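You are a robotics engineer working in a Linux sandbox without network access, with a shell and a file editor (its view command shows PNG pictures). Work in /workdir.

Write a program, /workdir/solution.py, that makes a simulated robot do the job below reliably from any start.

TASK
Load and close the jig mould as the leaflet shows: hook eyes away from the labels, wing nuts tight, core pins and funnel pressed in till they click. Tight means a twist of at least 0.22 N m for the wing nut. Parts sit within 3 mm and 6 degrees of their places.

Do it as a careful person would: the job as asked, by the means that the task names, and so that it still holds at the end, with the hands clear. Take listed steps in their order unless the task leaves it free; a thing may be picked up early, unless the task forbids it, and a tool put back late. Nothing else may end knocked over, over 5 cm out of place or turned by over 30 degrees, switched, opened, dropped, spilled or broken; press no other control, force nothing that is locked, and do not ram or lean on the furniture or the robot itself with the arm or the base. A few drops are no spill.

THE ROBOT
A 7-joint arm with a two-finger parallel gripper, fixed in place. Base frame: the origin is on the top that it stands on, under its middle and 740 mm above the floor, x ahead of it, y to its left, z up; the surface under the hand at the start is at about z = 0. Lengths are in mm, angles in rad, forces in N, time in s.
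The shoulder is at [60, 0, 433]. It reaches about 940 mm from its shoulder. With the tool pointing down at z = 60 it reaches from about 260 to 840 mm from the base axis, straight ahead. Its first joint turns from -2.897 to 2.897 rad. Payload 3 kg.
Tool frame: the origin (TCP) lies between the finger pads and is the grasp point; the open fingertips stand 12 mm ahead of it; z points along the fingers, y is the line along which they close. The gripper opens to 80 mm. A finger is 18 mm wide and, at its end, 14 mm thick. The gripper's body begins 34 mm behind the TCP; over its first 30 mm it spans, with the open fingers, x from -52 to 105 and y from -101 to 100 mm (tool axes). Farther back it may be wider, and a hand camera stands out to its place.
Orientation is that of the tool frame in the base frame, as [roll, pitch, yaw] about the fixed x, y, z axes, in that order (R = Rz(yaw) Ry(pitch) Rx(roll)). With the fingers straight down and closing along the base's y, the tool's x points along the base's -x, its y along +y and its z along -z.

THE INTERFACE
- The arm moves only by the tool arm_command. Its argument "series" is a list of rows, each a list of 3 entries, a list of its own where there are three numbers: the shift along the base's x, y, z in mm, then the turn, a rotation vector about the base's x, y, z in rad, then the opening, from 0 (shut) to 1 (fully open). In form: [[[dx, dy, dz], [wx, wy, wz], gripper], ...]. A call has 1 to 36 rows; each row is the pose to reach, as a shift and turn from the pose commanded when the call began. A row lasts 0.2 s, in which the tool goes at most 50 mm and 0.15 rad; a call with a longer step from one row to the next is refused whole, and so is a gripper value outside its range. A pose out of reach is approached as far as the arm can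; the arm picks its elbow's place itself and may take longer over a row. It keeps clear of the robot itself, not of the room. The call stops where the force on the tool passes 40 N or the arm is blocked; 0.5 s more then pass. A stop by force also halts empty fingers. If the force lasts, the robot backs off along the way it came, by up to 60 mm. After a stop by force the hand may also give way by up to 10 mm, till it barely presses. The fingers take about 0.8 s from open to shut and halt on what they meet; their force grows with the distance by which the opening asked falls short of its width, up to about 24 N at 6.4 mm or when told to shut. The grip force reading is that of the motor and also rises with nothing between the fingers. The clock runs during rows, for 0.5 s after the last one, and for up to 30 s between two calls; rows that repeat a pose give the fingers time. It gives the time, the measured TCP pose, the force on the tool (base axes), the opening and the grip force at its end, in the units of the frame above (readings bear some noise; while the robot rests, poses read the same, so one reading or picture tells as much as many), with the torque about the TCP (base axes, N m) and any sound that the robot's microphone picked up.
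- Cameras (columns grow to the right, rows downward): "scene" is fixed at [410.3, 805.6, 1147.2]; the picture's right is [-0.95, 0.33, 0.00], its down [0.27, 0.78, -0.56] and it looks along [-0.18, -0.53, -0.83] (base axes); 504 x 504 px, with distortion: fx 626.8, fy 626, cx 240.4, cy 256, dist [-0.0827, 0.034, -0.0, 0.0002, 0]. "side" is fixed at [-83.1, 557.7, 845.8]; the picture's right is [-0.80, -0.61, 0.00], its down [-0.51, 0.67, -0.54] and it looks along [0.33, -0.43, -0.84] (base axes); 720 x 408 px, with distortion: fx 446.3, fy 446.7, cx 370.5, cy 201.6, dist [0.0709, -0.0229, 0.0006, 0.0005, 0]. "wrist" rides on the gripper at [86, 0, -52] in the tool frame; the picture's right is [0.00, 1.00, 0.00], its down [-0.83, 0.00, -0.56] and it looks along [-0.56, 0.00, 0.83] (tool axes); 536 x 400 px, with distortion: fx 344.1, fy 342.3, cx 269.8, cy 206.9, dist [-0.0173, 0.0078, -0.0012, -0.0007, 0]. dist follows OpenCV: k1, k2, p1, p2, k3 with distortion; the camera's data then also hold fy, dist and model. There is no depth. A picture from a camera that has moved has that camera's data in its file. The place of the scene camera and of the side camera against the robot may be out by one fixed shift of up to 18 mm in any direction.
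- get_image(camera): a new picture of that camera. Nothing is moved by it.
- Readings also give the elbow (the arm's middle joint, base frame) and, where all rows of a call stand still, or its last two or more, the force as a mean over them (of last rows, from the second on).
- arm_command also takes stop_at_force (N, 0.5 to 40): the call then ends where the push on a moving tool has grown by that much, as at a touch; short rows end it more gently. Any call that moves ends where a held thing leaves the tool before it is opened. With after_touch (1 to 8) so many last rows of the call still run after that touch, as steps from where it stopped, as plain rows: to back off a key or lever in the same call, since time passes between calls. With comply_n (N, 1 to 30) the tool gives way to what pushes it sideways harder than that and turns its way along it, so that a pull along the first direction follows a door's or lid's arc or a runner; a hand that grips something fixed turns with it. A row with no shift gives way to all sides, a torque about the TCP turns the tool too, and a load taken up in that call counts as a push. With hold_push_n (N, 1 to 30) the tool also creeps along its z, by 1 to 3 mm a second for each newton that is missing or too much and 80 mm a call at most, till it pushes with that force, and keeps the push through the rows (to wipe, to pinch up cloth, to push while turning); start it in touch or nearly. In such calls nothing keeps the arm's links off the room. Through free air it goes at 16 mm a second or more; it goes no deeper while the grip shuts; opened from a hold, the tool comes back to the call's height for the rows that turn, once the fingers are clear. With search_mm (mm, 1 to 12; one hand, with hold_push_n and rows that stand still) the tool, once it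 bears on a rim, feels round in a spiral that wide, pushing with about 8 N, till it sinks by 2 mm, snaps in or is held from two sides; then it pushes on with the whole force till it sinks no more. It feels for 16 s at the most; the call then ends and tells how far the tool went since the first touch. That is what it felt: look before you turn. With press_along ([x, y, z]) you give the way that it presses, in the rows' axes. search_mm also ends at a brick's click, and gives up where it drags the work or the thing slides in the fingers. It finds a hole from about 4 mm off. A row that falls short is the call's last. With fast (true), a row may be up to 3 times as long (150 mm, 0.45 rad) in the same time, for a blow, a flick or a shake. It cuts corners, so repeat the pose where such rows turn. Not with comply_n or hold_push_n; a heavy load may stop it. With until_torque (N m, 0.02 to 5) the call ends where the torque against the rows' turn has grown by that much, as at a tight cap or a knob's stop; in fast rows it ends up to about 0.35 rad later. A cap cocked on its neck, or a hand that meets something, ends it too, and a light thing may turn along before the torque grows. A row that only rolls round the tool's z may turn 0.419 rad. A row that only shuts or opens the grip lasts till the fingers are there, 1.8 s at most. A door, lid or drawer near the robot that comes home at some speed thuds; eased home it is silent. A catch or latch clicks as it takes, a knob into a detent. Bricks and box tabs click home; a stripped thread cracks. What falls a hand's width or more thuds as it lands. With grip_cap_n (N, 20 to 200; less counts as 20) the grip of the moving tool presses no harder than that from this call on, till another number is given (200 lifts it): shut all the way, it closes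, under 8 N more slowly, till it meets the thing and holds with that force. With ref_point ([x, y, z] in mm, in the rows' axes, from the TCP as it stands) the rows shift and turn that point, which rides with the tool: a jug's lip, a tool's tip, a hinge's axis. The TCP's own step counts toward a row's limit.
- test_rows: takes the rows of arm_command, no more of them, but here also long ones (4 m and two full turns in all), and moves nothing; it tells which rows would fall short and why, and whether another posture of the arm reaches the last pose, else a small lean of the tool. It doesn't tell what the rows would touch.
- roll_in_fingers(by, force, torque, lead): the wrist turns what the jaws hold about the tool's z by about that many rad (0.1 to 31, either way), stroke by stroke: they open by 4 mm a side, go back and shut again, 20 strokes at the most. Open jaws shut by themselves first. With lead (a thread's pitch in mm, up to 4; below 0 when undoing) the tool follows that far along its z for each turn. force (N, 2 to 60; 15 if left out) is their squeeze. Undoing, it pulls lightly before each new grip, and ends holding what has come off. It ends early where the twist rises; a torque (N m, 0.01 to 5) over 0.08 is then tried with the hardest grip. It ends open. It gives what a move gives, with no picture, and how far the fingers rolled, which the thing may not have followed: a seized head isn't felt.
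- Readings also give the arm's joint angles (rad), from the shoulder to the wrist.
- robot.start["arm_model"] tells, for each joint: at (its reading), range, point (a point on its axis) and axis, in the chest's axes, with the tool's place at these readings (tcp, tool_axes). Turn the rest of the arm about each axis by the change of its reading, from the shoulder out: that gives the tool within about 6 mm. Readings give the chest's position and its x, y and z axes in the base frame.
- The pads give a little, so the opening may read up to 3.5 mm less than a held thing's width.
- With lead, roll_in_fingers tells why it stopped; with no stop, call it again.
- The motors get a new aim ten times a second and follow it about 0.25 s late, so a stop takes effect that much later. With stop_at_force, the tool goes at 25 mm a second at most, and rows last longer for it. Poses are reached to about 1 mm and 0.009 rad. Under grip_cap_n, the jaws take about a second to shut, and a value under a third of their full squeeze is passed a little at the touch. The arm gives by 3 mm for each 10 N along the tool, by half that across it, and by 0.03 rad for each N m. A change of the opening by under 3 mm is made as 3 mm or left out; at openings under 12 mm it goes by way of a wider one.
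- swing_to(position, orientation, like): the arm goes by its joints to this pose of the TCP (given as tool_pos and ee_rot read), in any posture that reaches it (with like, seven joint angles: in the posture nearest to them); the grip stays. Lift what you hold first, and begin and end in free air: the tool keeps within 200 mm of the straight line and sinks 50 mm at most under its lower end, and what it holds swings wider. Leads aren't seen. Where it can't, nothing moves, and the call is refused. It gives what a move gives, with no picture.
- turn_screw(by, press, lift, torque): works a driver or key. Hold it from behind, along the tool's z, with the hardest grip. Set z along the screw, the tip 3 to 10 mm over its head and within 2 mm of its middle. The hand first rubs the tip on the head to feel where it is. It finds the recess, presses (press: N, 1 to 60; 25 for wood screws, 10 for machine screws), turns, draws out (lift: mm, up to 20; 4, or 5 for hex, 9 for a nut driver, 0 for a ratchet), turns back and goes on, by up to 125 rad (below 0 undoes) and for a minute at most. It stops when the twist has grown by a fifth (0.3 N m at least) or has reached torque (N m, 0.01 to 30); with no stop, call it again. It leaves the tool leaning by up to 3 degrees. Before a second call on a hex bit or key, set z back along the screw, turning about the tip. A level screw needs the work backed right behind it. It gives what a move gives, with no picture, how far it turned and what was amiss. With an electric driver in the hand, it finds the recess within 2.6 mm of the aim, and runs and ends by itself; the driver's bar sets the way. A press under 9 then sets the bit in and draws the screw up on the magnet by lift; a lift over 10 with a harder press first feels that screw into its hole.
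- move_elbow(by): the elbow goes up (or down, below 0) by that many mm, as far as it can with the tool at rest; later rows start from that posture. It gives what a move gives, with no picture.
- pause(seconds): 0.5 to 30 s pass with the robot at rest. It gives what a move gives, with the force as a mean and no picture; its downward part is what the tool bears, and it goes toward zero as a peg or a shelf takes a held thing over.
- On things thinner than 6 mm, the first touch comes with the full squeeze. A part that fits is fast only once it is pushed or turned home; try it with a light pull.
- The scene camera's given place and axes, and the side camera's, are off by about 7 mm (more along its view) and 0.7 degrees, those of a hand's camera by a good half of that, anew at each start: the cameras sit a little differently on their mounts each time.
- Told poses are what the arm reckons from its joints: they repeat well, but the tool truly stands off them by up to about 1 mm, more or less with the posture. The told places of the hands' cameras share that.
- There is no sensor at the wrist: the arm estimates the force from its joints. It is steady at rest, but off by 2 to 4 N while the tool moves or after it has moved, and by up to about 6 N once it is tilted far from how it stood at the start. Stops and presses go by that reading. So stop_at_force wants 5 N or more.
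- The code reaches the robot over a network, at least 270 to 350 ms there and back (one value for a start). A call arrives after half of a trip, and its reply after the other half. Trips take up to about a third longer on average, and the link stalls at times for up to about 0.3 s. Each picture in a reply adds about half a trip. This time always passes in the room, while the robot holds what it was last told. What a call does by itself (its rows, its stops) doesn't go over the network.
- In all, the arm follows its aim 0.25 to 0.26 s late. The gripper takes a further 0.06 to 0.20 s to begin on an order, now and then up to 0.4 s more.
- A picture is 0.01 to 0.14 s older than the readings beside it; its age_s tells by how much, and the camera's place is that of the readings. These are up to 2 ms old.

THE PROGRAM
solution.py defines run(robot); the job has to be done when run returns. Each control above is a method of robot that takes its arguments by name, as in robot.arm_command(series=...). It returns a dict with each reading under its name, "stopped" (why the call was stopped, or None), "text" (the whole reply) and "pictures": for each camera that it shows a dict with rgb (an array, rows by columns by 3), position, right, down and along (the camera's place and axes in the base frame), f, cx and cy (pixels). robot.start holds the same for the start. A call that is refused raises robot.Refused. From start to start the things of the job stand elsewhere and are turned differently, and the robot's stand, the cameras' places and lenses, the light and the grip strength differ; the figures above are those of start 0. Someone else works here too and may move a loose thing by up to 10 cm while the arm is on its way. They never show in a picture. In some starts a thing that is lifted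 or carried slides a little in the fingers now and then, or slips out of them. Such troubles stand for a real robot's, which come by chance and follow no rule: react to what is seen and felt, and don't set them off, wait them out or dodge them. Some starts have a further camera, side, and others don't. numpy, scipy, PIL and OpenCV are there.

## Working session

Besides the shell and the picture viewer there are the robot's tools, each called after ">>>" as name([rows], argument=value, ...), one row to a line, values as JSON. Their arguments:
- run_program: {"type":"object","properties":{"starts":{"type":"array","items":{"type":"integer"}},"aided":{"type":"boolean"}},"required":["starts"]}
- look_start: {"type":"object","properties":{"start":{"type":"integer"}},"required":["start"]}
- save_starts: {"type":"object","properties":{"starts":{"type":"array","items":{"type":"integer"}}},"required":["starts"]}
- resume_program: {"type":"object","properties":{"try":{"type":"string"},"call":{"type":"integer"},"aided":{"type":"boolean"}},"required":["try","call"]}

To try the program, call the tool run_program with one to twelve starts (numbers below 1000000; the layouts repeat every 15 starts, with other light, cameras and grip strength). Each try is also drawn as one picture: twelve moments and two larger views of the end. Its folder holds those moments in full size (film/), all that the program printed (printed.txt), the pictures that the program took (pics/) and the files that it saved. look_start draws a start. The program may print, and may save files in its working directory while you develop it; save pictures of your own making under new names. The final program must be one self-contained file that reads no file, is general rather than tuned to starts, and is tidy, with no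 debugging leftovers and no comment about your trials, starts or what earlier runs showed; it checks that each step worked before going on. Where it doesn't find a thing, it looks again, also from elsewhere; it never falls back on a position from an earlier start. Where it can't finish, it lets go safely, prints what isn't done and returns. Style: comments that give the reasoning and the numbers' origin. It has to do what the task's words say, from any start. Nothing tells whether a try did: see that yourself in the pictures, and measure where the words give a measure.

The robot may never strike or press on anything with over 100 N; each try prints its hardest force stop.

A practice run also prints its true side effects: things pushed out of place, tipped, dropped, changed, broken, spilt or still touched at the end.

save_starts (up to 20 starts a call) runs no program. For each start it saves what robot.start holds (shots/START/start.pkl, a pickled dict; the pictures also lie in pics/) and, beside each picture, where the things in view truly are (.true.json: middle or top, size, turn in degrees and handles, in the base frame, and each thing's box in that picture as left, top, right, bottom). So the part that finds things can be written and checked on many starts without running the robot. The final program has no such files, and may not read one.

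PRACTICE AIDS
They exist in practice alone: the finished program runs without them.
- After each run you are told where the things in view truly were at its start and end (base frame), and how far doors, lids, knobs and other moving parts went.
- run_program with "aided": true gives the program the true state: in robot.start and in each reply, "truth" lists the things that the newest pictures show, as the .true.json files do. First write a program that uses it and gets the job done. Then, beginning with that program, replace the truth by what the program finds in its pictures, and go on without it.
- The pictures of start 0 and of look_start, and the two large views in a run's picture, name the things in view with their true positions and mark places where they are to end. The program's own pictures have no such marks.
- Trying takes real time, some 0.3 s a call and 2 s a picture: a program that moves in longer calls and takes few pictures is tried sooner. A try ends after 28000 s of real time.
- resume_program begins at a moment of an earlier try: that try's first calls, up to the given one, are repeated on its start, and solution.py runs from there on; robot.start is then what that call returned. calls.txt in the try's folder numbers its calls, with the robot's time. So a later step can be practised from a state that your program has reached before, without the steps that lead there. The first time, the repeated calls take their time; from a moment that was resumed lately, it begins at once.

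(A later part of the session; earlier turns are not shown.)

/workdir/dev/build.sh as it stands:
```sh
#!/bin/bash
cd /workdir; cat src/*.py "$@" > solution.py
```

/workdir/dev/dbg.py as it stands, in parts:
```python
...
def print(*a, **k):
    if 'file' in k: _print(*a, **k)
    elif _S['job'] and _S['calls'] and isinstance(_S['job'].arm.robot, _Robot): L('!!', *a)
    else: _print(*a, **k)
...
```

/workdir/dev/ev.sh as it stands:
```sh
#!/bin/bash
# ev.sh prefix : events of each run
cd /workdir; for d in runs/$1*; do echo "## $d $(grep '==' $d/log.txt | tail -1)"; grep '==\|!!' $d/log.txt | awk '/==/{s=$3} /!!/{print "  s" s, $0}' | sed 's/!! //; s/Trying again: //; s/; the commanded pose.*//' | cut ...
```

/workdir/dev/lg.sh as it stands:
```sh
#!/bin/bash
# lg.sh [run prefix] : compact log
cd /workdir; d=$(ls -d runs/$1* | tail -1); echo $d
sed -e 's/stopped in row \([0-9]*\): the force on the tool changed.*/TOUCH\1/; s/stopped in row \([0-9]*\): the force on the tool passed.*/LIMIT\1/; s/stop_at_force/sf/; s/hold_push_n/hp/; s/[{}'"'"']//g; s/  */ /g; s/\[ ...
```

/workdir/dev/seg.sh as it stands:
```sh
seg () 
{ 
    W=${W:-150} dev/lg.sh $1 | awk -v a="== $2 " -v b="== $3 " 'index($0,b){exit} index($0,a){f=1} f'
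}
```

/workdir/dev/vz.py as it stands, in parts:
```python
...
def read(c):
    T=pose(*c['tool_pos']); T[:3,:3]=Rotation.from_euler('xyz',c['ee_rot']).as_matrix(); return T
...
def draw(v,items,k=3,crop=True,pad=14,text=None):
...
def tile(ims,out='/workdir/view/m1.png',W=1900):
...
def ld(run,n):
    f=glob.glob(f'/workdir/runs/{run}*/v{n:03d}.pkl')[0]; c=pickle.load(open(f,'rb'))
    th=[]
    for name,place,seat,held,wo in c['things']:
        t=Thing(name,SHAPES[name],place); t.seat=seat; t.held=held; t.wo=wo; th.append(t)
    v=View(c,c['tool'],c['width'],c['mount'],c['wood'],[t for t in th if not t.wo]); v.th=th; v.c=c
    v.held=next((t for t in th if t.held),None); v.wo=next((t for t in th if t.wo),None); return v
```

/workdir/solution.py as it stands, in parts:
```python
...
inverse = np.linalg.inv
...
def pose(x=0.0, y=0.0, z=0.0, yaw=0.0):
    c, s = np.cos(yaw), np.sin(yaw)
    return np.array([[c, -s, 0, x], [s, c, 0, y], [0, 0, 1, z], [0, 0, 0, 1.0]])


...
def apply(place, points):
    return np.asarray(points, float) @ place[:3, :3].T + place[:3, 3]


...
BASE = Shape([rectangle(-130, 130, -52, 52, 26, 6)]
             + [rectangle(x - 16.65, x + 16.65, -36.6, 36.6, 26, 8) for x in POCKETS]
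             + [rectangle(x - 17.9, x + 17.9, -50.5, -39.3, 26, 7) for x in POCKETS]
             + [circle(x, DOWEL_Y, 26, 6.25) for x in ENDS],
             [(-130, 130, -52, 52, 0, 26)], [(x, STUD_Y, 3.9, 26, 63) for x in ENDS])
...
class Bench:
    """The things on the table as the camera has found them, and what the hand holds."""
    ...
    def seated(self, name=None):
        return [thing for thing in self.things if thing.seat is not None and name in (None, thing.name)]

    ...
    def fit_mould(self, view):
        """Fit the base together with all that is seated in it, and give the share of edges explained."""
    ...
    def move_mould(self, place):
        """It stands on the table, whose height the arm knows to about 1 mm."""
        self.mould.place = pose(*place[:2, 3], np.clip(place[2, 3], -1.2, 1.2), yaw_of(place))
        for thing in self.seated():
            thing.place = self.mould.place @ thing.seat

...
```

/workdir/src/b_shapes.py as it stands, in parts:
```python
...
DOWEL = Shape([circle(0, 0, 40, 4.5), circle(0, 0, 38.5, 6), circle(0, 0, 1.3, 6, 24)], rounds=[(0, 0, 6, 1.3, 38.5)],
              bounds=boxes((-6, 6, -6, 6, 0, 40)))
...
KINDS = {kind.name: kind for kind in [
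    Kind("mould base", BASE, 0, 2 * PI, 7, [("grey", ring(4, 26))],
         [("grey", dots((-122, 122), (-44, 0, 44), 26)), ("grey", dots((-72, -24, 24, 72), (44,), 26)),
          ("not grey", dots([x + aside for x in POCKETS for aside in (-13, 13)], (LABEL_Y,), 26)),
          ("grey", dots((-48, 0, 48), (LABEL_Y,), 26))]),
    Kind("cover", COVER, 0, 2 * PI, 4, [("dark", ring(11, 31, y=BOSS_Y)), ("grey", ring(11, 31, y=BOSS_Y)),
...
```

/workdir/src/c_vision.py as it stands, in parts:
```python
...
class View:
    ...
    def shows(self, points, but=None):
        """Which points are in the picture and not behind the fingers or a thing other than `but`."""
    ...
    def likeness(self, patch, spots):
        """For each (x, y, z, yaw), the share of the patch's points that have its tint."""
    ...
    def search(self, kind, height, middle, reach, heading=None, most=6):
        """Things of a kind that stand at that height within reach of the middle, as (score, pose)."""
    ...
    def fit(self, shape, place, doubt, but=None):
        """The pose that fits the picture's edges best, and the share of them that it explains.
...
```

```bash
cd /workdir && dev/build.sh dev/dbg.py && echo "GO_ON = False" >> solution.py && cd dev && cat > t49.py <<'EOF'
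from vz import *
import re
from multiprocessing import Pool
def bench_of(v):
    b=Bench(None,None); b.things=v.th; b.mould=next(t for t in v.th if t.shape is BASE); b.held=v.held; return b
F=Bench.fit_mould.__wrapped__
def one(a):
    run,n=a; v=ld(run,n); b=bench_of(v)
    t=[t for t in v.c['truth'] if t['name']=='mould base']
    if not t: return None
    T=pose(*t[0]['centre'][:2],0,np.radians(t[0]['yaw'])); rec=b.mould.place
    poi=apply(inverse(T),v.tool[:3,3])*(1,1,0)+(0,0,45)
    rng=np.random.default_rng(n); r=[]; t0=time.process_time()
    for o in [T@pose(*rng.normal(size=2)*2,rng.uniform(-.6,.6),rng.normal()*.008) for _ in range(2)]+[rec]:
        b.move_mould(o); s=F(b,v); r.append([*(apply(b.mould.place,poi)-apply(T,poi)),s])
    return run,n,bool(b.seated('cover')),v.held.name if v.held else '',np.array(r),(time.process_time()-t0)/3
if __name__=='__main__':
    A=[]
    for d in sorted(glob.glob('/workdir/runs/049*')):
        run=os.path.basename(d); ns=sorted({int(m) for m in re.findall(r' v(\d+) mould',open(d+'/log.txt').read())})
        A+=[(run,n) for n in ns[1::5]]
    with Pool(2) as p: R=[r for r in p.map(one,A) if r]
    print(len(R),np.mean([r[5] for r in R]))
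    for cov in (0,1):
        X=np.array([r[4] for r in R if r[2]==cov]); X=X[X[:,:,3].min(1)>.4]; spread=np.linalg.norm(X[:,:,:2]-np.median(X[:,:,:2],1)[:,None],axis=2)
        e=np.linalg.norm(X[:,:,:2],axis=2)
        print(cov,len(X),sum(r[2]==cov for r in R),'spread>0.8',(spread>.8).mean().round(3),'err rms',np.sqrt((e**2).mean()).round(2),'>3',(e>3).mean().round(3),'z',X[:,:,2].mean().round(2),X[:,:,2].std().round(2),'sup',np.percentile(X[:,:,3],[2,10,50]).round(2))
    print([(r[0][-3:],r[1],r[3],r[4][:,3].round(2).tolist()) for r in R if r[4][:,3].min()<=.4])
EOF
time python t49.py
```

```text
109 0.24024347507033642
0 50 50 spread>0.8 0.0 err rms 1.07 >3 0.0 z 0.28 0.32 sup [0.68 0.73 0.84]
1 56 59 spread>0.8 0.036 err rms 1.61 >3 0.042 z 0.29 0.38 sup [0.48 0.53 0.65]
[('140', 222, '', [0.27, 0.28, 0.28]), ('143', 121, '', [0.76, 0.81, 0.17]), ('145', 107, '', [0.67, 0.8, 0.13])]
real	0m42.028s
user	1m17.972s
sys	0m2.405s
```

>>> run_program(starts=[150,152,154,155,161,162,164], aided=true)

```text
start 150: the program ran to its end; ended at 2105 s after 1242 calls; force stops 0; side effects: none; picture: runs/050_start150/film.png
truly, at the start (base frame, mm): mould base middle [245.0, 65.0, 32.0], turned -90.0 degrees; cavity insert middle [176.0, 350.0, 9.0], turned -70.0 degrees; heavy jig hook middle [206.0, -156.0, 19.0], turned -107.0 degrees; cavity insert middle [388.0, 281.0, 9.0], turned -69.0 degrees; heavy jig hook middle [192.0, -202.0, 19.0], turned -107.0 degrees; cavity insert middle [433.0, 347.0, 9.0], turned -102.0 degrees; heavy jig hook middle [178.0, -248.0, 19.0], turned -107.0 degrees; cavity insert middle [162.0, 242.0, 9.0], turned -67.0 degrees; heavy jig hook middle [165.0, -294.0, 19.0], turned -107.0 degrees; dowel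 pin middle [358.0, -174.0, 27.0], turned -85.0 degrees; dowel pin middle [361.0, -222.0, 27.0], turned -85.0 degrees; mould cover middle [421.0, 62.0, 16.0], turned -87.0 degrees; thick washer middle [190.0, 421.0, 4.0], turned -96.0 degrees; thick washer middle [256.0, 437.0, 4.0], turned -118.0 degrees; wing nut middle [314.0, 334.0, 11.0], turned -49.0 degrees; wing nut middle [335.0, 413.0, 11.0], turned -106.0 degrees
truly, at the end (base frame, mm): mould base middle [265.0, 70.0, 32.0], turned -93.0 degrees; cavity insert middle [268.0, 143.0, 27.0], turned -93.0 degrees; heavy jig hook middle [257.0, 0.0, 35.0], turned -93.0 degrees; cavity insert middle [266.0, 95.0, 27.0], turned -93.0 degrees; heavy jig hook middle [266.0, 142.0, 35.0], turned -92.0 degrees; cavity insert middle [264.0, 47.0, 27.0], turned -93.0 degrees; heavy jig hook middle [262.0, 95.0, 35.0], turned -92.0 degrees; cavity insert middle [261.0, -2.0, 27.0], turned -93.0 degrees; heavy jig hook middle [260.0, 48.0, 35.0], turned -92.0 degrees; dowel pin middle [284.0, -43.0, 34.0], turned 121.0 degrees; dowel pin middle [295.0, 182.0, 34.0], turned 143.0 degrees; mould cover middle [266.0, 71.0, 52.0], turned -93.0 degrees; thick washer middle [239.0, -42.0, 50.0], turned 20.0 degrees; thick washer middle [251.0, 184.0, 50.0], turned -8.0 degrees; wing nut middle [239.0, -42.0, 64.0], turned -104.0 degrees; wing nut middle [250.0, 184.0, 65.0], turned 32.0 degrees

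start 152: the program ran to its end; ended at 1800 s after 1080 calls; force stops 0; side effects: none; picture: runs/050_start152/film.png
truly, at the start (base frame, mm): mould base middle [290.0, -56.0, 32.0], turned -135.0 degrees; cavity insert middle [312.0, 174.0, 9.0], turned -152.0 degrees; heavy jig hook middle [205.0, -223.0, 19.0], turned -135.0 degrees; cavity insert middle [516.0, 19.0, 9.0], turned -152.0 degrees; heavy jig hook middle [171.0, -257.0, 19.0], turned -135.0 degrees; cavity insert middle [503.0, 131.0, 9.0], turned -144.0 degrees; heavy jig hook middle [137.0, -291.0, 19.0], turned -135.0 degrees; cavity insert middle [281.0, 100.0, 9.0], turned -157.0 degrees; heavy jig hook middle [103.0, -325.0, 19.0], turned -135.0 degrees; dowel pin middle [285.0, -345.0, 27.0], turned -122.0 degrees; dowel pin middle [259.0, -386.0, 27.0], turned -122.0 degrees; mould cover middle [399.0, -150.0, 16.0], turned -127.0 degrees; thick washer middle [391.0, 232.0, 4.0], turned -106.0 degrees; thick washer middle [550.0, 234.0, 4.0], turned -167.0 degrees; wing nut middle [593.0, 106.0, 11.0], turned -77.0 degrees; wing nut middle [609.0, 221.0, 11.0], turned -131.0 degrees
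truly, at the end (base frame, mm): mould base middle [288.0, -53.0, 32.0], turned -136.0 degrees; cavity insert middle [340.0, -3.0, 27.0], turned -136.0 degrees; cavity insert middle [305.0, -36.0, 27.0], turned -136.0 degrees; cavity insert middle [270.0, -70.0, 27.0], turned -135.0 degrees; heavy jig hook middle [235.0, -101.0, 35.0], turned -135.0 degrees; cavity insert middle [236.0, -103.0, 27.0], turned -136.0 degrees; heavy jig hook middle [268.0, -66.0, 35.0], turned -135.0 degrees; dowel pin middle [223.0, -149.0, 34.0], turned 78.0 degrees; dowel pin middle [386.0, 7.0, 34.0], turned -102.0 degrees; mould cover middle [288.0, -54.0, 52.0], turned -136.0 degrees; thick washer middle [193.0, -117.0, 50.0], turned -24.0 degrees; thick washer middle [355.0, 39.0, 50.0], turned 124.0 degrees; wing nut middle [192.0, -117.0, 64.0], turned 4.0 degrees; wing nut middle [355.0, 39.0, 65.0], turned 134.0 degrees; core pin middle [290.0, -84.0, 49.0], turned 80.0 degrees; core pin middle [360.0, -18.0, 49.0], turned -100.0 degrees

start 154: the program ran to its end; ended at 1877 s after 1139 calls; force stops 1, the hardest at 40 N; side effects: none; picture: runs/050_start154/film.png
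truly, at the start (base frame, mm): mould base middle [245.0, 65.0, 32.0], turned -90.0 degrees; cavity insert middle [100.0, 276.0, 9.0], turned -113.0 degrees; heavy jig hook middle [224.0, -165.0, 19.0], turned -104.0 degrees; cavity insert middle [315.0, 228.0, 9.0], turned -92.0 degrees; heavy jig hook middle [212.0, -212.0, 19.0], turned -104.0 degrees; cavity insert middle [259.0, 352.0, 9.0], turned -104.0 degrees; heavy jig hook middle [201.0, -258.0, 19.0], turned -104.0 degrees; cavity insert middle [204.0, 260.0, 9.0], turned -90.0 degrees; heavy jig hook middle [190.0, -305.0, 19.0], turned -104.0 degrees; dowel pin middle [422.0, -194.0, 27.0], turned -118.0 degrees; dowel pin middle [399.0, -236.0, 27.0], turned -118.0 degrees; mould cover middle [358.0, 60.0, 16.0], turned -88.0 degrees; thick washer middle [104.0, 431.0, 4.0], turned -87.0 degrees; thick washer middle [381.0, 349.0, 4.0], turned -110.0 degrees; wing nut middle [290.0, 476.0, 11.0], turned -38.0 degrees; wing nut middle [470.0, 388.0, 11.0], turned -144.0 degrees
truly, at the end (base frame, mm): mould base middle [260.0, 74.0, 32.0], turned -93.0 degrees; heavy jig hook middle [262.0, 146.0, 35.0], turned -92.0 degrees; cavity insert middle [262.0, 99.0, 27.0], turned -93.0 degrees; heavy jig hook middle [259.0, 98.0, 35.0], turned -92.0 degrees; cavity insert middle [259.0, 50.0, 27.0], turned -93.0 degrees; heavy jig hook middle [255.0, 50.0, 35.0], turned -92.0 degrees; cavity insert middle [257.0, 3.0, 27.0], turned -93.0 degrees; heavy jig hook middle [253.0, 4.0, 35.0], turned -93.0 degrees; dowel pin middle [278.0, -40.0, 34.0], turned 53.0 degrees; dowel pin middle [291.0, 185.0, 34.0], turned 121.0 degrees; mould cover middle [261.0, 74.0, 52.0], turned -93.0 degrees; thick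 washer middle [247.0, 188.0, 50.0], turned 0.0 degrees; thick washer middle [234.0, -37.0, 50.0], turned 48.0 degrees; wing nut middle [247.0, 188.0, 65.0], turned 5.0 degrees; wing nut middle [234.0, -38.0, 64.0], turned -122.0 degrees; core pin middle [283.0, 54.0, 49.0], turned 80.0 degrees

start 155: the program ran to its end; ended at 1880 s after 1109 calls; force stops 1, the hardest at 40 N; side effects: none; picture: runs/050_start155/film.png
truly, at the start (base frame, mm): mould base middle [245.0, 65.0, 32.0], turned -90.0 degrees; cavity insert middle [89.0, 290.0, 9.0], turned -120.0 degrees; heavy jig hook middle [154.0, -166.0, 19.0], turned -110.0 degrees; cavity insert middle [389.0, 286.0, 9.0], turned -95.0 degrees; heavy jig hook middle [137.0, -211.0, 19.0], turned -110.0 degrees; cavity insert middle [311.0, 353.0, 9.0], turned -77.0 degrees; heavy jig hook middle [121.0, -256.0, 19.0], turned -110.0 degrees; cavity insert middle [245.0, 277.0, 9.0], turned -118.0 degrees; heavy jig hook middle [105.0, -302.0, 19.0], turned -110.0 degrees; dowel pin middle [451.0, -160.0, 27.0], turned -119.0 degrees; dowel pin middle [428.0, -201.0, 27.0], turned -119.0 degrees; mould cover middle [405.0, 74.0, 16.0], turned -72.0 degrees; thick washer middle [139.0, 352.0, 4.0], turned -81.0 degrees; thick washer middle [172.0, 302.0, 4.0], turned -120.0 degrees; wing nut middle [321.0, 432.0, 11.0], turned -95.0 degrees; wing nut middle [411.0, 417.0, 11.0], turned -107.0 degrees
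truly, at the end (base frame, mm): mould base middle [246.0, 65.0, 32.0], turned -89.0 degrees; cavity insert middle [245.0, 137.0, 27.0], turned -89.0 degrees; heavy jig hook middle [243.0, 42.0, 35.0], turned -87.0 degrees; cavity insert middle [246.0, 89.0, 27.0], turned -89.0 degrees; heavy jig hook middle [243.0, -6.0, 35.0], turned -89.0 degrees; cavity insert middle [247.0, 41.0, 27.0], turned -89.0 degrees; heavy jig hook middle [242.0, 137.0, 35.0], turned -87.0 degrees; heavy jig hook middle [242.0, 90.0, 35.0], turned -87.0 degrees; dowel pin middle [272.0, -47.0, 34.0], turned 83.0 degrees; dowel pin middle [269.0, 178.0, 34.0], turned 124.0 degrees; mould cover middle [247.0, 66.0, 52.0], turned -89.0 degrees; thick washer middle [225.0, 178.0, 50.0], turned 22.0 degrees; thick washer middle [228.0, -48.0, 50.0], turned -53.0 degrees; wing nut middle [228.0, -48.0, 64.0], turned -90.0 degrees; wing nut middle [225.0, 178.0, 65.0], turned 4.0 degrees; core pin middle [270.0, 143.0, 49.0], turned 83.0 degrees

start 161: the program ran to its end; ended at 2290 s after 1322 calls; force stops 1, the hardest at 40 N; side effects: none; picture: runs/050_start161/film.png
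truly, at the start (base frame, mm): mould base middle [245.0, 65.0, 32.0], turned -90.0 degrees; cavity insert middle [82.0, 331.0, 9.0], turned -48.0 degrees; heavy jig hook middle [117.0, -166.0, 19.0], turned -76.0 degrees; cavity insert middle [350.0, 245.0, 9.0], turned -60.0 degrees; heavy jig hook middle [129.0, -212.0, 19.0], turned -76.0 degrees; cavity insert middle [386.0, 347.0, 9.0], turned -59.0 degrees; heavy jig hook middle [141.0, -259.0, 19.0], turned -76.0 degrees; cavity insert middle [225.0, 241.0, 9.0], turned -91.0 degrees; heavy jig hook middle [153.0, -305.0, 19.0], turned -76.0 degrees; dowel pin middle [378.0, -170.0, 27.0], turned -99.0 degrees; dowel pin middle [370.0, -218.0, 27.0], turned -99.0 degrees; mould cover middle [411.0, 37.0, 16.0], turned -90.0 degrees; thick washer middle [219.0, 383.0, 4.0], turned -87.0 degrees; thick washer middle [312.0, 358.0, 4.0], turned -119.0 degrees; wing nut middle [337.0, 435.0, 11.0], turned -35.0 degrees; wing nut middle [443.0, 447.0, 11.0], turned -132.0 degrees
truly, at the end (base frame, mm): mould base middle [311.0, 66.0, 32.0], turned -91.0 degrees; cavity insert middle [311.0, 138.0, 27.0], turned -91.0 degrees; heavy jig hook middle [306.0, -5.0, 35.0], turned -91.0 degrees; cavity insert middle [311.0, 90.0, 27.0], turned -91.0 degrees; heavy jig hook middle [307.0, 42.0, 35.0], turned -91.0 degrees; cavity insert middle [311.0, 42.0, 27.0], turned -91.0 degrees; heavy jig hook middle [307.0, 137.0, 35.0], turned -90.0 degrees; cavity insert middle [310.0, -6.0, 27.0], turned -91.0 degrees; heavy jig hook middle [308.0, 90.0, 35.0], turned -92.0 degrees; dowel pin middle [334.0, -47.0, 34.0], turned 103.0 degrees; dowel pin middle [337.0, 179.0, 34.0], turned -57.0 degrees; mould cover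 middle [312.0, 66.0, 52.0], turned -91.0 degrees; thick washer middle [290.0, -46.0, 50.0], turned 21.0 degrees; thick washer middle [292.0, 179.0, 50.0], turned 19.0 degrees; wing nut middle [289.0, -47.0, 64.0], turned -106.0 degrees; wing nut middle [292.0, 179.0, 65.0], turned 0.0 degrees

start 162: the program ran to its end; ended at 1994 s after 1194 calls; force stops 2, the hardest at 40 N; side effects: none; picture: runs/050_start162/film.png
truly, at the start (base frame, mm): mould base middle [245.0, 65.0, 32.0], turned -90.0 degrees; cavity insert middle [229.0, 354.0, 9.0], turned -84.0 degrees; heavy jig hook middle [206.0, -180.0, 19.0], turned -98.0 degrees; cavity insert middle [462.0, 222.0, 9.0], turned -119.0 degrees; heavy jig hook middle [199.0, -227.0, 19.0], turned -98.0 degrees; cavity insert middle [323.0, 268.0, 9.0], turned -86.0 degrees; heavy jig hook middle [193.0, -275.0, 19.0], turned -98.0 degrees; cavity insert middle [225.0, 280.0, 9.0], turned -112.0 degrees; heavy jig hook middle [187.0, -322.0, 19.0], turned -98.0 degrees; dowel pin middle [459.0, -155.0, 27.0], turned -99.0 degrees; dowel pin middle [451.0, -202.0, 27.0], turned -99.0 degrees; mould cover middle [409.0, 36.0, 16.0], turned -110.0 degrees; thick washer middle [153.0, 383.0, 4.0], turned -61.0 degrees; thick washer middle [230.0, 453.0, 4.0], turned -99.0 degrees; wing nut middle [421.0, 356.0, 11.0], turned -91.0 degrees; wing nut middle [337.0, 387.0, 11.0], turned -88.0 degrees
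truly, at the end (base frame, mm): mould base middle [251.0, 70.0, 32.0], turned -91.0 degrees; cavity insert middle [253.0, 143.0, 27.0], turned -91.0 degrees; heavy jig hook middle [251.0, 143.0, 35.0], turned -90.0 degrees; cavity insert middle [252.0, 95.0, 27.0], turned -91.0 degrees; heavy jig hook middle [247.0, 96.0, 35.0], turned -91.0 degrees; cavity insert middle [250.0, 47.0, 27.0], turned -92.0 degrees; heavy jig hook middle [244.0, 0.0, 35.0], turned -91.0 degrees; cavity insert middle [249.0, -1.0, 27.0], turned -91.0 degrees; heavy jig hook middle [246.0, 48.0, 35.0], turned -91.0 degrees; dowel pin middle [272.0, -44.0, 34.0], turned 101.0 degrees; dowel pin middle [278.0, 183.0, 34.0], turned 122.0 degrees; mould cover middle [252.0, 70.0, 52.0], turned -91.0 degrees; thick washer middle [228.0, -43.0, 50.0], turned 65.0 degrees; thick washer middle [234.0, 184.0, 50.0], turned 23.0 degrees; wing nut middle [228.0, -42.0, 64.0], turned -66.0 degrees; wing nut middle [234.0, 184.0, 64.0], turned -34.0 degrees

start 164: the program ran to its end; ended at 2022 s after 1238 calls; force stops 5, the hardest at 53 N; side effects: none; picture: runs/050_start164/film.png
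truly, at the start (base frame, mm): mould base middle [290.0, -56.0, 32.0], turned -135.0 degrees; cavity insert middle [314.0, 190.0, 9.0], turned -145.0 degrees; heavy jig hook middle [134.0, -251.0, 19.0], turned -124.0 degrees; cavity insert middle [544.0, 5.0, 9.0], turned -131.0 degrees; heavy jig hook middle [107.0, -291.0, 19.0], turned -124.0 degrees; cavity insert middle [542.0, 115.0, 9.0], turned -133.0 degrees; heavy jig hook middle [80.0, -330.0, 19.0], turned -124.0 degrees; cavity insert middle [388.0, 113.0, 9.0], turned -125.0 degrees; heavy jig hook middle [53.0, -370.0, 19.0], turned -124.0 degrees; dowel pin middle [327.0, -294.0, 27.0], turned -123.0 degrees; dowel pin middle [300.0, -334.0, 27.0], turned -123.0 degrees; mould cover middle [443.0, -161.0, 16.0], turned -127.0 degrees; thick washer middle [361.0, 254.0, 4.0], turned -103.0 degrees; thick washer middle [538.0, 188.0, 4.0], turned -121.0 degrees; wing nut middle [670.0, 6.0, 11.0], turned -153.0 degrees; wing nut middle [584.0, 166.0, 11.0], turned -160.0 degrees
truly, at the end (base frame, mm): mould base middle [285.0, -55.0, 32.0], turned -133.0 degrees; cavity insert middle [335.0, -2.0, 27.0], turned -134.0 degrees; heavy jig hook middle [331.0, 0.0, 35.0], turned -133.0 degrees; cavity insert middle [302.0, -37.0, 27.0], turned -134.0 degrees; heavy jig hook middle [298.0, -35.0, 35.0], turned -133.0 degrees; cavity insert middle [269.0, -72.0, 27.0], turned -133.0 degrees; heavy jig hook middle [233.0, -104.0, 35.0], turned -133.0 degrees; cavity insert middle [235.0, -107.0, 27.0], turned -133.0 degrees; heavy jig hook middle [266.0, -69.0, 35.0], turned -133.0 degrees; dowel pin middle [380.0, 10.0, 34.0], turned -122.0 degrees; dowel pin middle [225.0, -154.0, 34.0], turned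 58.0 degrees; mould cover middle [286.0, -55.0, 52.0], turned -133.0 degrees; thick washer middle [348.0, 41.0, 50.0], turned 167.0 degrees; thick washer middle [193.0, -123.0, 50.0], turned 24.0 degrees; wing nut middle [193.0, -123.0, 64.0], turned -148.0 degrees; wing nut middle [348.0, 41.0, 65.0], turned 137.0 degrees
```

```bash
cd /workdir && W=170 dev/ev.sh 050; for d in runs/050*; do echo $d; cat $d/printed.txt | tail -3; done
```

```text
## runs/050_start150 [1242] == end t 2104.7 cpu 207 wall 3183
  s3 [174] DROP yellow insert at [310.2, 114.9, 115.7] t 293.8 
  s3 [174] the arm stopped in row 15: the held thing left the tool.
  s29 [1051] DROP core pin at [333.3, -11.0, 115.8] t 1759.5 heard: thud
  s29 [1051] the arm stopped in row 4: the held thing left the tool.
  s31 [1192] DROP funnel at [367.6, -10.5, 115.7] t 2023.0 heard: thud
  s31 [1192] the arm stopped in row 6: the held thing left the tool.
  s32 [1242] The mould is loaded and closed.
## runs/050_start152 [1080] == end t 1799.8 cpu 138 wall 2853
  s32 [1080] The mould is loaded and closed.
## runs/050_start154 [1139] == end t 1877.2 cpu 179 wall 2725
  s2 [147] the blue insert is not where it was.
  s32 [1139] The mould is loaded and closed.
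## runs/050_start155 [1109] == end t 1879.9 cpu 145 wall 2959
  s32 [1109] The mould is loaded and closed.
## runs/050_start161 [1322] == end t 2289.9 cpu 266 wall 3068
  s4 [281] the green insert does not lie in its place.
  s4 [355] the mould is not where it was.
  s18 [862] the washer does not go onto its stud.
  s32 [1322] The mould is loaded and closed.
## runs/050_start162 [1194] == end t 1993.7 cpu 191 wall 2913
  s16 [526] the cover is not where it was.
  s19 [681] the washer does not go onto its stud.
  s19 [687] DROP washer at [213.5, 344.8, 114.8] t 1094.9 
  s19 [687] the arm stopped in row 22: the held thing left the tool.
  s19 [721] the washer does not go onto its stud.
  s20 [790] DROP wing nut at [326.9, 301.3, 115.0] t 1268.7 
  s20 [790] the arm stopped in row 6: the held thing left the tool.
  s32 [1194] The mould is loaded and closed.
## runs/050_start164 [1238] == end t 2021.5 cpu 202 wall 2762
  s11 [520] no dowel is in sight.
  s11 [572] no dowel is in sight.
  s11 [624] no dowel is in sight.
  s32 [1238] The mould is loaded and closed.
runs/050_start150
runs/050_start152
runs/050_start154
runs/050_start155
runs/050_start161
runs/050_start162
runs/050_start164
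```

```bash
cd /workdir && . dev/seg.sh; W=140 dev/lg.sh 050_start161 | awk '/== 4 /,/== 5 /' | grep -v "cmd hp\|swing" | cut -c1-170 | head -70; echo; W=150 dev/lg.sh 050_start161 | awk '/== 18 /,/== 19 /' | head -60
```

```text
[228] == 4 insert 4 t 373.3 cpu 65 wall 479 
[234] v29 measure green insert True err [-0.6 0.1 -0.] -0.2
[236] v30 measure green insert True err [-0.3 0.3 -0.] -0.3
[237] cmd sf: 7 z 31.4 F [-1.9, -0.5, 1.5] T 0.11 w 48.3 
[238] cmd sf: 6 z 24.0 F [-1.1, -1.3, 1.9] T 0.02 w 48.3 
[239] closed green insert w 31.2 of 31.5
[241] picked green insert [0. -26. 23.5 180. 0. 90.] w 31.2 q [0.17 0.38 0.51 2.82 -1.6 0.18 -0.87]
[245] v31 held 0.84 [-0.4 -0. 0.7 0.1 -0.1 -0.6] err [0.1 1. -0.7] 0.6
[245] v31 mould 0.9 [245.05 65.81 -0.17] -89.92
[248] v32 held 0.83 [-0.4 -0. 0.7 -0. -0.4 -0.7] err [0.2 0.5 -0.4] 0.4
[248] v32 mould 0.78 [244.96 65.79 -0.13] -89.8
[250] cmd sf: 6 z 48.9 F [-1.6, -1.2, 0.4] T 0.1 w 31.2 TOUCH6
[253] v33 held 0.79 [-0.3 -0. 0.6 0. 0. -0.5] err [0.1 0.6 -0.9] 0.1
[253] let go at 1.2
[261] cmd sf: 6 z 51.9 F [-0.5, -1.7, 1.3] T -0.05 w 31.4 
[267] pushed -2.1 False
[271] cmd sf: 6 z 50.1 F [-1.2, -1.4, 1.5] T -0.06 w 31.2 TOUCH11
[276] cmd z 39.1 F [-8.6, -5.7, 5.4] T -0.11 w 31.4 
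[278] pushed -9.4 False
[281] v34 mould 0.19 [244.96 65.79 -0.13] -89.8
[281] v34 mould 0.22 [263.33 66.59 -0.13] -91.43
[281] v34 inspect None err [23.2 4.8 1.9] -15.8
[281] !! Trying again: the green insert does not lie in its place.
[283] v34 seek green insert [245.21 -6.21 26.87]
[296] seen 0.92@[223. -11. 25.] 0.88@[222. -12. 24.] 0.71@[225. -10. 28.]
[296] v37 refound green insert [226.8 -11.3 17.1 26.5 -9.6 -74.] err [0.6 -0.2 0.] 4.7 cpu 87
[305] v38 measure green insert True err [0.6 -0.2 0.] 4.7
[307] v39 measure green insert True err [0.6 -0.2 0.] 4.7
[309] cmd sf: 7 z 44.9 F [-0.9, -2.1, 2.7] T 0.13 w 76.0 
[310] cmd sf: 6 z 40.4 F [0.2, -2.3, 2.0] T 0.07 w 76.0 TOUCH8
[311] closed green insert w 21.3 of 67.50464691143564
[314] picked green insert [14.2 14.4 13.6 155.5 38.5 13.5] w 20.6 q [0.03 0.57 -0.56 2.74 -2.12 -0.47 -0.75]
[314] set aside 0
[314] set down [70.9 410.1 18.5 26.5 -9.6 -119.]
[323] cmd sf: 6 z 44.3 F [-0.9, -0.5, 1.5] T 0.03 w 20.5 
[325] v39 seek green insert [68.05 413.23 26.43]
[336] seen 1.62@[49. 409. 9.] 1.56@[49. 409. 9.] 1.55@[49. 409. 10.]
[336] v42 refound green insert [48.7 408.7 0. 0. 0. -81.6] err [-1.3 0.7 0.] 0.4 cpu 129
[341] v43 measure green insert True err [-0.6 0.9 0.] 0.4
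[343] v44 measure green insert True err [-0.7 0.8 0.] 0.4
[344] cmd sf: 7 z 32.1 F [-1.1, -2.5, 2.9] T 0.13 w 48.0 
[345] cmd sf: 6 z 22.8 F [-1.8, -2.2, 2.5] T 0.03 w 48.0 
[346] closed green insert w 31.5 of 31.5
[348] picked green insert [0. -14. 23.5 180. 0. 90.] w 31.5 q [0.42 0.78 0.96 2.51 -1.4 0.62 -0.71]
[355] v45 held 0.81 [1. -0.1 -0.6 -0.1 -0.1 0.3] err [-0.8 0.6 -0.8] -0.0
[355] v45 mould 0.2 [244.96 65.79 -0.13] -89.8
[355] v45 mould 0.28 [260.62 66.08 -0.13] -90.39
[355] !! Trying again: the mould is not where it was.
[356] put back
[358] v46 held 0.82 [1. -0.1 -0.6 -0.1 -0.2 0.3] err [-0.4 0.6 -0.3] -0.0
[358] set aside 0
[358] set down [73.8 385.1 0.1 -0.2 -0.1 -171.9]
[365] cmd sf: 6 z 22.7 F [-0.7, -2.2, 2.1] T 0.09 w 31.5 TOUCH16
[377] v47 mould 0.28 [244.96 65.79 -0.13] -89.8
[422] survey 13 views; mount [2.8 1.6 4.2 0.5 0.3 0.1] strangers 23 cpu 178
[422] mould base 297,67,-91; leaflet 498,-0,-82; rack 137,-240,-76; cover 411,39,-90; green insert 72,386,-172; funnel 359,-287,0; core pin 
[427] v61 measure green insert True err [-0.8 1.1 -0.] 0.2
[429] v62 measure green insert True err [-0.6 1.1 -0.] 0.0
[431] cmd sf: 7 z 31.9 F [0.2, -1.8, 2.5] T 0.12 w 48.0 
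[432] cmd sf: 6 z 24.3 F [-0.7, -0.9, 2.1] T 0.07 w 48.0 
[433] closed green insert w 31.2 of 31.5
[435] picked green insert [0. -14. 23.5 180. 0. 90.] w 31.2 q [0.37 0.71 0.91 2.54 -1.39 0.55 0.79]
[440] v63 held 0.82 [-0.5 -0.1 0.8 -0.2 -0. -0.3] err [-0.2 1.2 -0.5] 0.6
[440] v63 mould 0.87 [296.36 65.71 -0.09] -90.85
[443] v64 held 0.8 [-0.6 -0.2 0.9 -0.3 -0.2 -0.4] err [-0.1 0.6 -0.2] 0.4
[443] v64 mould 0.76 [296.67 65.93 0.04] -90.89
[446] cmd sf: 6 z 49.3 F [-1.4, -1.7, 5.0] T 0.07 w 31.2 TOUCH9
[449] v65 held 0.81 [-0.4 -0.2 0.9 -0.3 -0.1 -0.3] err [0.1 1.6 -0.9] 0.1
[449] let go at 1.0
[456] cmd sf: 6 z 49.1 F [-1.0, -1.8, 1.9] T 0.06 w 12.1 TOUCH12

[838] == 18 washer 1 t 1433.3 cpu 219 wall 1556 
[844] v106 measure washer True err [-0.7 1. 0.] 0.0
[846] v107 measure washer True err [-0.7 0.3 -0.] 0.0
[848] cmd sf: 7 z 22.3 F [-1.5, -0.8, 1.9] T -0.09 w 39.8 
[849] cmd sf: 6 z 13.5 F [-1.1, -1.0, 2.1] T -0.01 w 39.8 
[850] closed washer w 19.5 of 20.6
[852] picked washer [0. 0. 14.5 -180. 0. -112.5] w 19.5 q [0.62 0.46 0.39 2.56 -0.85 0.23 0.64]
[856] v108 held 0.96 [1.4 -0. -1. 0. 0.6 -0.] err [0.2 0.2 0.2] 0.0
[856] v108 mould 0.73 [311.33 66.94 0.16] -91.09
[859] v109 held 0.95 [1.4 -0. -1. 0. 0.9 -0.] err [0.4 0.5 -0.3] 0.0
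[859] v109 mould 0.64 [311.21 67.05 -0.12] -91.1
[862] cmd sf: 6 z 75.1 F [-1.0, -2.5, 2.0] T 0.02 w 19.5 TOUCH7
[862] !! Trying again: the washer does not go onto its stud.
[863] put back
[866] v110 held 0.97 [1.3 -0. -0.9 0. 0.9 -0.] err [0.2 0.8 0.1] 0.0
[866] set down [218.3 383.3 -0. -0. 0. -0.]
[872] cmd sf: 6 z 13.1 F [-1.3, -1.9, 2.4] T 0.02 w 19.5 TOUCH16
[875] v111 measure washer True err [-0.4 0.3 -0.] 0.0
[881] v112 measure washer True err [-1.4 0.8 -0.] 0.0
[883] v113 measure washer True err [-1.5 0.1 -0.] 0.0
[885] cmd sf: 7 z 22.6 F [-0.8, -3.1, 2.4] T 0.09 w 39.5 
[886] cmd sf: 6 z 13.6 F [-0.5, -2.0, 2.2] T 0.03 w 39.5 
[887] closed washer w 19.9 of 20.6
[889] picked washer [0. 0. 14.5 -180. 0. -135.] w 19.9 q [0.53 0.46 0.31 2.52 -0.65 0.24 0.65]
[893] v114 held 0.97 [0.9 -0.1 -0.5 -0. 0.3 -0.] err [0.4 0.3 0.2] 0.0
[893] v114 mould 0.71 [311.09 66.94 0.15] -91.06
[896] v115 held 0.98 [0.7 -0.1 -0.4 -0. 0.3 -0.] err [0.6 0.5 0.1] 0.0
[896] v115 mould 0.64 [311.09 67.32 0.19] -91.03
[899] cmd sf: 6 z 60.8 F [-0.8, -1.6, 2.9] T 0.05 w 19.6 TOUCH19
[899] let go at 0.3
[904] v116 mould 0.64 [311.38 67.15 -0.02] -91.08
[904] v116 inspect [0.8 1.1 -0.1 0.1 -0.1 -0.] err [1.5 0.5 0.2] 0.0
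[904] == 19 washer 2 t 1538.9 cpu 226 wall 1648 
```

```bash
cd /workdir && W=150 dev/lg.sh 050_start162 | awk '/== 19 /,/== 20 /' | grep -v swing | head -90; grep -A1 survey runs/050_start164/log.txt | cut -c1-520; grep -h touched runs/050*/log.txt | awk '{print $(NF-4), $(NF-3)}' | tr '\n' ';'
```

```text
[657] == 19 washer 2 t 1045.2 cpu 114 wall 1249 
[663] v86 measure washer True err [0.7 -0.2 0.] 0.0
[665] v87 measure washer True err [0.5 0.3 0.] 0.0
[666] cmd sf: 7 z 22.5 F [-1.2, -0.2, 0.8] T 0.07 w 39.5 
[667] cmd sf: 6 z 14.5 F [0.1, -0.7, 0.4] T 0.18 w 39.5 
[668] closed washer w 20.7 of 20.6
[670] picked washer [0. 0. 14.5 -180. 0. -112.5] w 20.7 q [0.97 0.4 0.21 2.64 -0.68 0.13 0.66]
[675] v88 held 0.86 [-0.1 0.1 -0.2 0.1 -0.4 -0.] err [-0. -0.8 -0.1] 0.0
[675] v88 mould 0.66 [308.39 65.13 0.21] -85.96
[678] v89 held 0.87 [0. 0.1 -0.4 0.2 -0.5 -0.] err [-0.6 -0.4 -0.3] 0.0
[678] v89 mould 0.72 [308.02 64.69 0.25] -86.0
[681] cmd sf: 6 z 75.8 F [-3.1, -2.2, 0.9] T 0.08 w 20.7 TOUCH7
[681] !! Trying again: the washer does not go onto its stud.
[682] put back
[685] v90 held 0.82 [0.3 0.1 -0.5 0.3 -1.1 -0.] err [-0.1 -0.7 -0.1] 0.0
[685] set down [153.5 383.3 0. 0. -0. -0.]
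[687] cmd z 114.3 F [-0.7, 0.1, -0.2] T 0.06 w 0.0 stopped in row 22: the held thing left the tool; the command left the tool; the commanded p
[687] !! DROP washer at [213.5, 344.8, 114.8] t 1094.9 
[687] !! Trying again: the arm stopped in row 22: the held thing left the tool.
[688] v90 seek washer [213.41 343.55 103.87]
[698] seen 1.26@[220. 335. 4.] 1.24@[220. 335. 4.] 1.19@[220. 335. 2.]
[698] v93 refound washer [220.1 335.4 0. 0. 0. 20.5] err [0.1 -0.6 0.] 0.0 cpu 124
[703] v94 measure washer True err [0.3 -0.6 0.] 0.0
[705] v95 measure washer True err [0.5 -0.3 0.] 0.0
[707] cmd sf: 7 z 22.6 F [-0.8, -0.4, 0.9] T 0.16 w 39.8 
[708] cmd sf: 6 z 14.3 F [-0.1, -1.5, 0.9] T 0.12 w 39.8 
[709] closed washer w 20.7 of 20.6
[711] picked washer [0. 0. 14.5 -180. 0. -135.] w 20.7 q [0.63 0.39 0.3 2.68 -0.89 0.15 0.45]
[715] v96 held 0.8 [-0. 0. -0.6 0. -0.4 -0.] err [0.5 -1.3 -0.5] 0.0
[715] v96 mould 0.67 [308.84 65.02 0.3] -86.03
[718] v97 held 0.88 [0.1 0. -0.7 0.1 -0.5 -0.] err [-0.1 -1. -0.2] 0.0
[718] v97 mould 0.7 [308.19 64.79 0.11] -86.02
[721] cmd sf: 6 z 75.2 F [0.0, -2.3, 0.0] T 0.09 w 20.7 TOUCH7
[721] !! Trying again: the washer does not go onto its stud.
[722] put back
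[725] v98 held 0.79 [0.2 0.1 -0.7 0.2 -0.7 -0.] err [0.2 -0.8 -0.] 0.0
[725] set aside 0
[725] set down [145.5 390.7 0.1 0.4 -0.6 32.8]
[732] cmd sf: 6 z 13.8 F [-0.6, -0.7, 0.9] T 0.03 w 20.7 TOUCH15
[735] v98 seek washer [145.46 390.7 3.89]
[745] seen 1.49@[145. 390. 4.] 1.43@[145. 390. 2.] 1.37@[146. 389. 6.]
[745] v101 refound washer [145.3 390. 0. 0. 0. -7.3] err [0.3 -0. 0.] 0.0 cpu 140
[750] v102 measure washer True err [0.3 -1.2 0.] 0.0
[752] v103 measure washer True err [0.2 -0.6 0.] 0.0
[754] cmd sf: 7 z 21.9 F [-0.9, 0.9, 0.4] T 0.01 w 39.5 
[755] cmd sf: 6 z 15.6 F [-0.9, -0.9, 0.7] T 0.05 w 39.5 
[756] closed washer w 20.2 of 20.6
[758] picked washer [0. 0. 14.5 -180. 0. -90.] w 20.2 q [0.76 0.44 0.41 2.6 -0.92 0.22 0.65]
[763] v104 held 0.8 [0. 0. 0.8 0.1 -0.2 0.] err [0.5 -1. -0.4] 0.0
[763] v104 mould 0.66 [308.21 65.26 0.1] -86.06
[766] v105 held 0.86 [0. -0. 0.8 0.2 -0.2 0.] err [0.2 -1. -0.3] 0.0
[766] v105 mould 0.69 [307.97 64.64 0.12] -85.98
[768] cmd sf: 6 z 77.4 F [-1.0, -1.4, 1.0] T -0.05 w 20.2 TOUCH6
[769] cmd hp: 14, search_mm: 3 z 60.1 F [-0.2, 0.1, 0.2] T -0.01 w 19.6 stopped in row 5: it sank and bears again, or is held from t
[769] let go at -1.5
[774] v106 mould 0.62 [308.51 65.18 0.28] -86.03
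[774] v106 inspect [-0.6 1.3 0.1 0.1 -0. -0.] err [2.4 0.1 0.5] 0.0
[774] == 20 wing nut 1 t 1243.9 cpu 143 wall 1463 
[60] survey 18 views; mount [-3.7  1.3  1.6 -0.1  0.   0.4] strangers 31 cpu 61
[60]     mould base 288,-56,-135; leaflet 485,-244,-133; cover 442,-161,-127; red insert 313,189,-145; blue insert 543,5,-131; yellow insert 540,115,-133; green insert 387,113,-125; core pin 280,-264,-0; core pin 200,-384,-0; core pin 253,-304,0; core pin 227,-344,-0; wing nut 583,166,19; wing nut 668,6,26; washer 360,254,-0; washer 537,187,-0; hook 133,-251,-124; hook 106,-291,-124; hook 52,-370,-125; hook 79,-330,-125; dowel 326,-295,0; funnel 260,-395,0; rack 89,-315,-124; holder 263,-339,-124
--
[572] survey 13 views; mount [-3.7  1.3  1.6 -0.1  0.   0.4] strangers 31 cpu 116
[572]     mould base 290,-55,-135; leaflet 485,-244,-133; rack 89,-315,-124; cover 441,-161,-127; core pin 200,-384,0; core pin 227,-344,-0; core pin 280,-264,-0; core pin 253,-304,-0; wing nut 668,6,28; wing nut 583,165,19; washer 360,254,0; washer 537,187,-0; funnel 260,-395,0; holder 263,-339,57
--
[624] survey 13 views; mount [-3.7  1.3  1.6 -0.1  0.   0.4] strangers 31 cpu 132
[624]     mould base 290,-55,-135; leaflet 485,-244,-133; rack 89,-315,-124; cover 442,-161,-127; funnel 259,-394,-0; core pin 200,-384,-0; core pin 280,-264,-0; core pin 226,-344,0; core pin 253,-304,-0; wing nut 668,6,27; wing nut 583,165,20; washer 360,254,-0; washer 537,188,-0; holder 263,-339,56
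--
[675] survey 13 views; mount [-3.7  1.3  1.6 -0.1  0.   0.4] strangers 31 cpu 149
[675]     mould base 290,-55,-135; leaflet 485,-244,-133; rack 89,-315,-124; cover 442,-161,-127; core pin 201,-384,0; core pin 227,-344,0; core pin 279,-264,-0; core pin 253,-304,-0; wing nut 668,6,28; wing nut 583,165,20; washer 360,254,-0; washer 537,187,-0; funnel 260,-394,-0; dowel 299,-335,-0; holder 263,-339,57
-0.0 -0.1;0.1 -0.0;0.3 0.2;0.2 0.1;0.2 0.1;0.1 -0.1;-0.3 -0.4;-0.5 -0.6;0.4 0.3;0.2 0.1;-0.0 -0.1;-0.1 -0.2;-0.6 -0.7;-0.5 -0.6;-0.4 -0.5;-0.4 -0.5;-0.3 -0.4;-0.4 -0.5;-0.4 -0.6;-0.2 -0.3;-0.3 -0.4;-0.1 -0.3;-0.3 -0.5;-0.4 -0.5;0.5 0.4;0.8 0.7;0.6 0.3;0.2 0.1;0.6 0.1;0.2 -0.1;-0.2 -0.4;-0.2 -0.2;-0.1 -0.2;-0.1 -0.2;-0.2 -0.3;-0.3 -0.4;0.2 0.1;0.4 0.3;-0.1 -0.2;-0.4 -0.5;0.5 0.4;0.6 0.5;0.3 0.3;-0.1 -0.1;-0.2 -0.3;-0.3 -0.4;-0.6 -0.7;-0.7 -0.7;0.3 0.2;-0.0 -0.1;-0.2 -0.3;0.1 0.0;-0.0 -0.2;-0.0 -0.1;-0.2 -0.4;-0.2 -0.4;
```

```bash
cd /workdir && sed -n '250,263p' runs/050_start161/calls.txt | cut -c1-260; cd dev && cat > t50.py <<'EOF'
from vz import *
run='050_start164'; ims=[]
for n in range(1,19):
    v=ld(run,n); v.wood=ld(run,30).wood; v.things=[]; v.camera=v.tool@ld(run,30).c['mount']
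    P=pose(300,-334,7)
    if not v.shows(np.array([[300,-334,47.]]))[0]: continue
    k=KINDS['dowel']
    p,s=v.fit(DOWEL,P,[3,3,0,0,0,0])
    print(n,[round(float(v.likeness((t,pts-k.pivot),np.array([[*p[:3,3],0]]))[0]),2) for t,pts in k.rings],round(s,2),[(round(s,2),p[:2,3].round()) for s,p in v.search(k,7,P[:2,3],70)])
    ims.append(draw(v,[(DOWEL,p)],k=4,pad=40,text=str(n)))
tile(ims)
EOF
python t50.py
```

```text
250 407.9 s arm_command
251 412.0 s arm_command
252 413.6 s arm_command
253 414.0 s get_image
254 416.0 s arm_command
255 417.6 s arm_command
256 419.0 s arm_command
257 420.2 s arm_command
258 421.5 s arm_command
259 421.8 s test_rows
260 423.6 s arm_command
261 427.0 s arm_command
262 428.2 s arm_command
263 429.5 s arm_command
1 [0.99, 0.75] 0.55 [(np.float64(0.51), array([ 326., -295.])), (np.float64(0.46), array([ 299., -335.])), (np.float64(0.36), array([ 247., -304.])), (np.float64(0.33), array([ 273., -266.])), (np.float64(0.17), array([ 322., -385.])), (np.float64(0.16), array([ 325., -383.]))]
2 [0.96, 0.78] 0.6 [(np.float64(0.63), array([ 253., -304.])), (np.float64(0.61), array([ 253., -304.])), (np.float64(0.52), array([ 299., -335.])), (np.float64(0.52), array([ 326., -295.])), (np.float64(0.49), array([ 227., -341.])), (np.float64(0.17), array([ 341., -380.]))]
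3 [0.87, 0.71] 0.58 [(np.float64(0.48), array([ 325., -295.])), (np.float64(0.47), array([ 299., -335.])), (np.float64(0.4), array([ 256., -298.])), (np.float64(0.36), array([ 230., -337.])), (np.float64(0.32), array([ 231., -336.])), (np.float64(0.3), array([ 256., -297.]))]
8 [0.61, 0.7] 0.66 [(np.float64(0.5), array([ 325., -295.])), (np.float64(0.36), array([ 258., -301.])), (np.float64(0.35), array([ 233., -339.])), (np.float64(0.34), array([ 233., -339.])), (np.float64(0.34), array([ 258., -301.])), (np.float64(0.2), array([ 286., -265.]))]
9 [0.99, 0.7] 0.47 [(np.float64(0.52), array([ 326., -295.])), (np.float64(0.44), array([ 251., -305.])), (np.float64(0.42), array([ 251., -305.])), (np.float64(0.42), array([ 276., -266.])), (np.float64(0.41), array([ 300., -335.])), (np.float64(0.18), array([ 333., -387.]))]
10 [0.99, 0.75] 0.48 [(np.float64(0.42), array([ 299., -334.])), (np.float64(0.38), array([ 247., -304.])), (np.float64(0.31), array([ 246., -304.])), (np.float64(0.3), array([ 326., -295.])), (np.float64(0.27), array([ 272., -265.])), (np.float64(0.15), array([ 323., -385.]))]
13 [0.7, 0.7] 0.6 [(np.float64(0.5), array([ 326., -295.])), (np.float64(0.48), array([ 279., -271.])), (np.float64(0.39), array([ 278., -271.])), (np.float64(0.39), array([ 253., -310.])), (np.float64(0.23), array([ 253., -311.])), (np.float64(0.15), array([ 284., -273.]))]
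14 [0.93, 0.77] 0.56 [(np.float64(0.6), array([ 280., -264.])), (np.float64(0.59), array([ 326., -296.])), (np.float64(0.52), array([ 254., -302.])), (np.float64(0.49), array([ 228., -341.])), (np.float64(0.48), array([ 254., -302.])), (np.float64(0.48), array([ 300., -335.]))]
```

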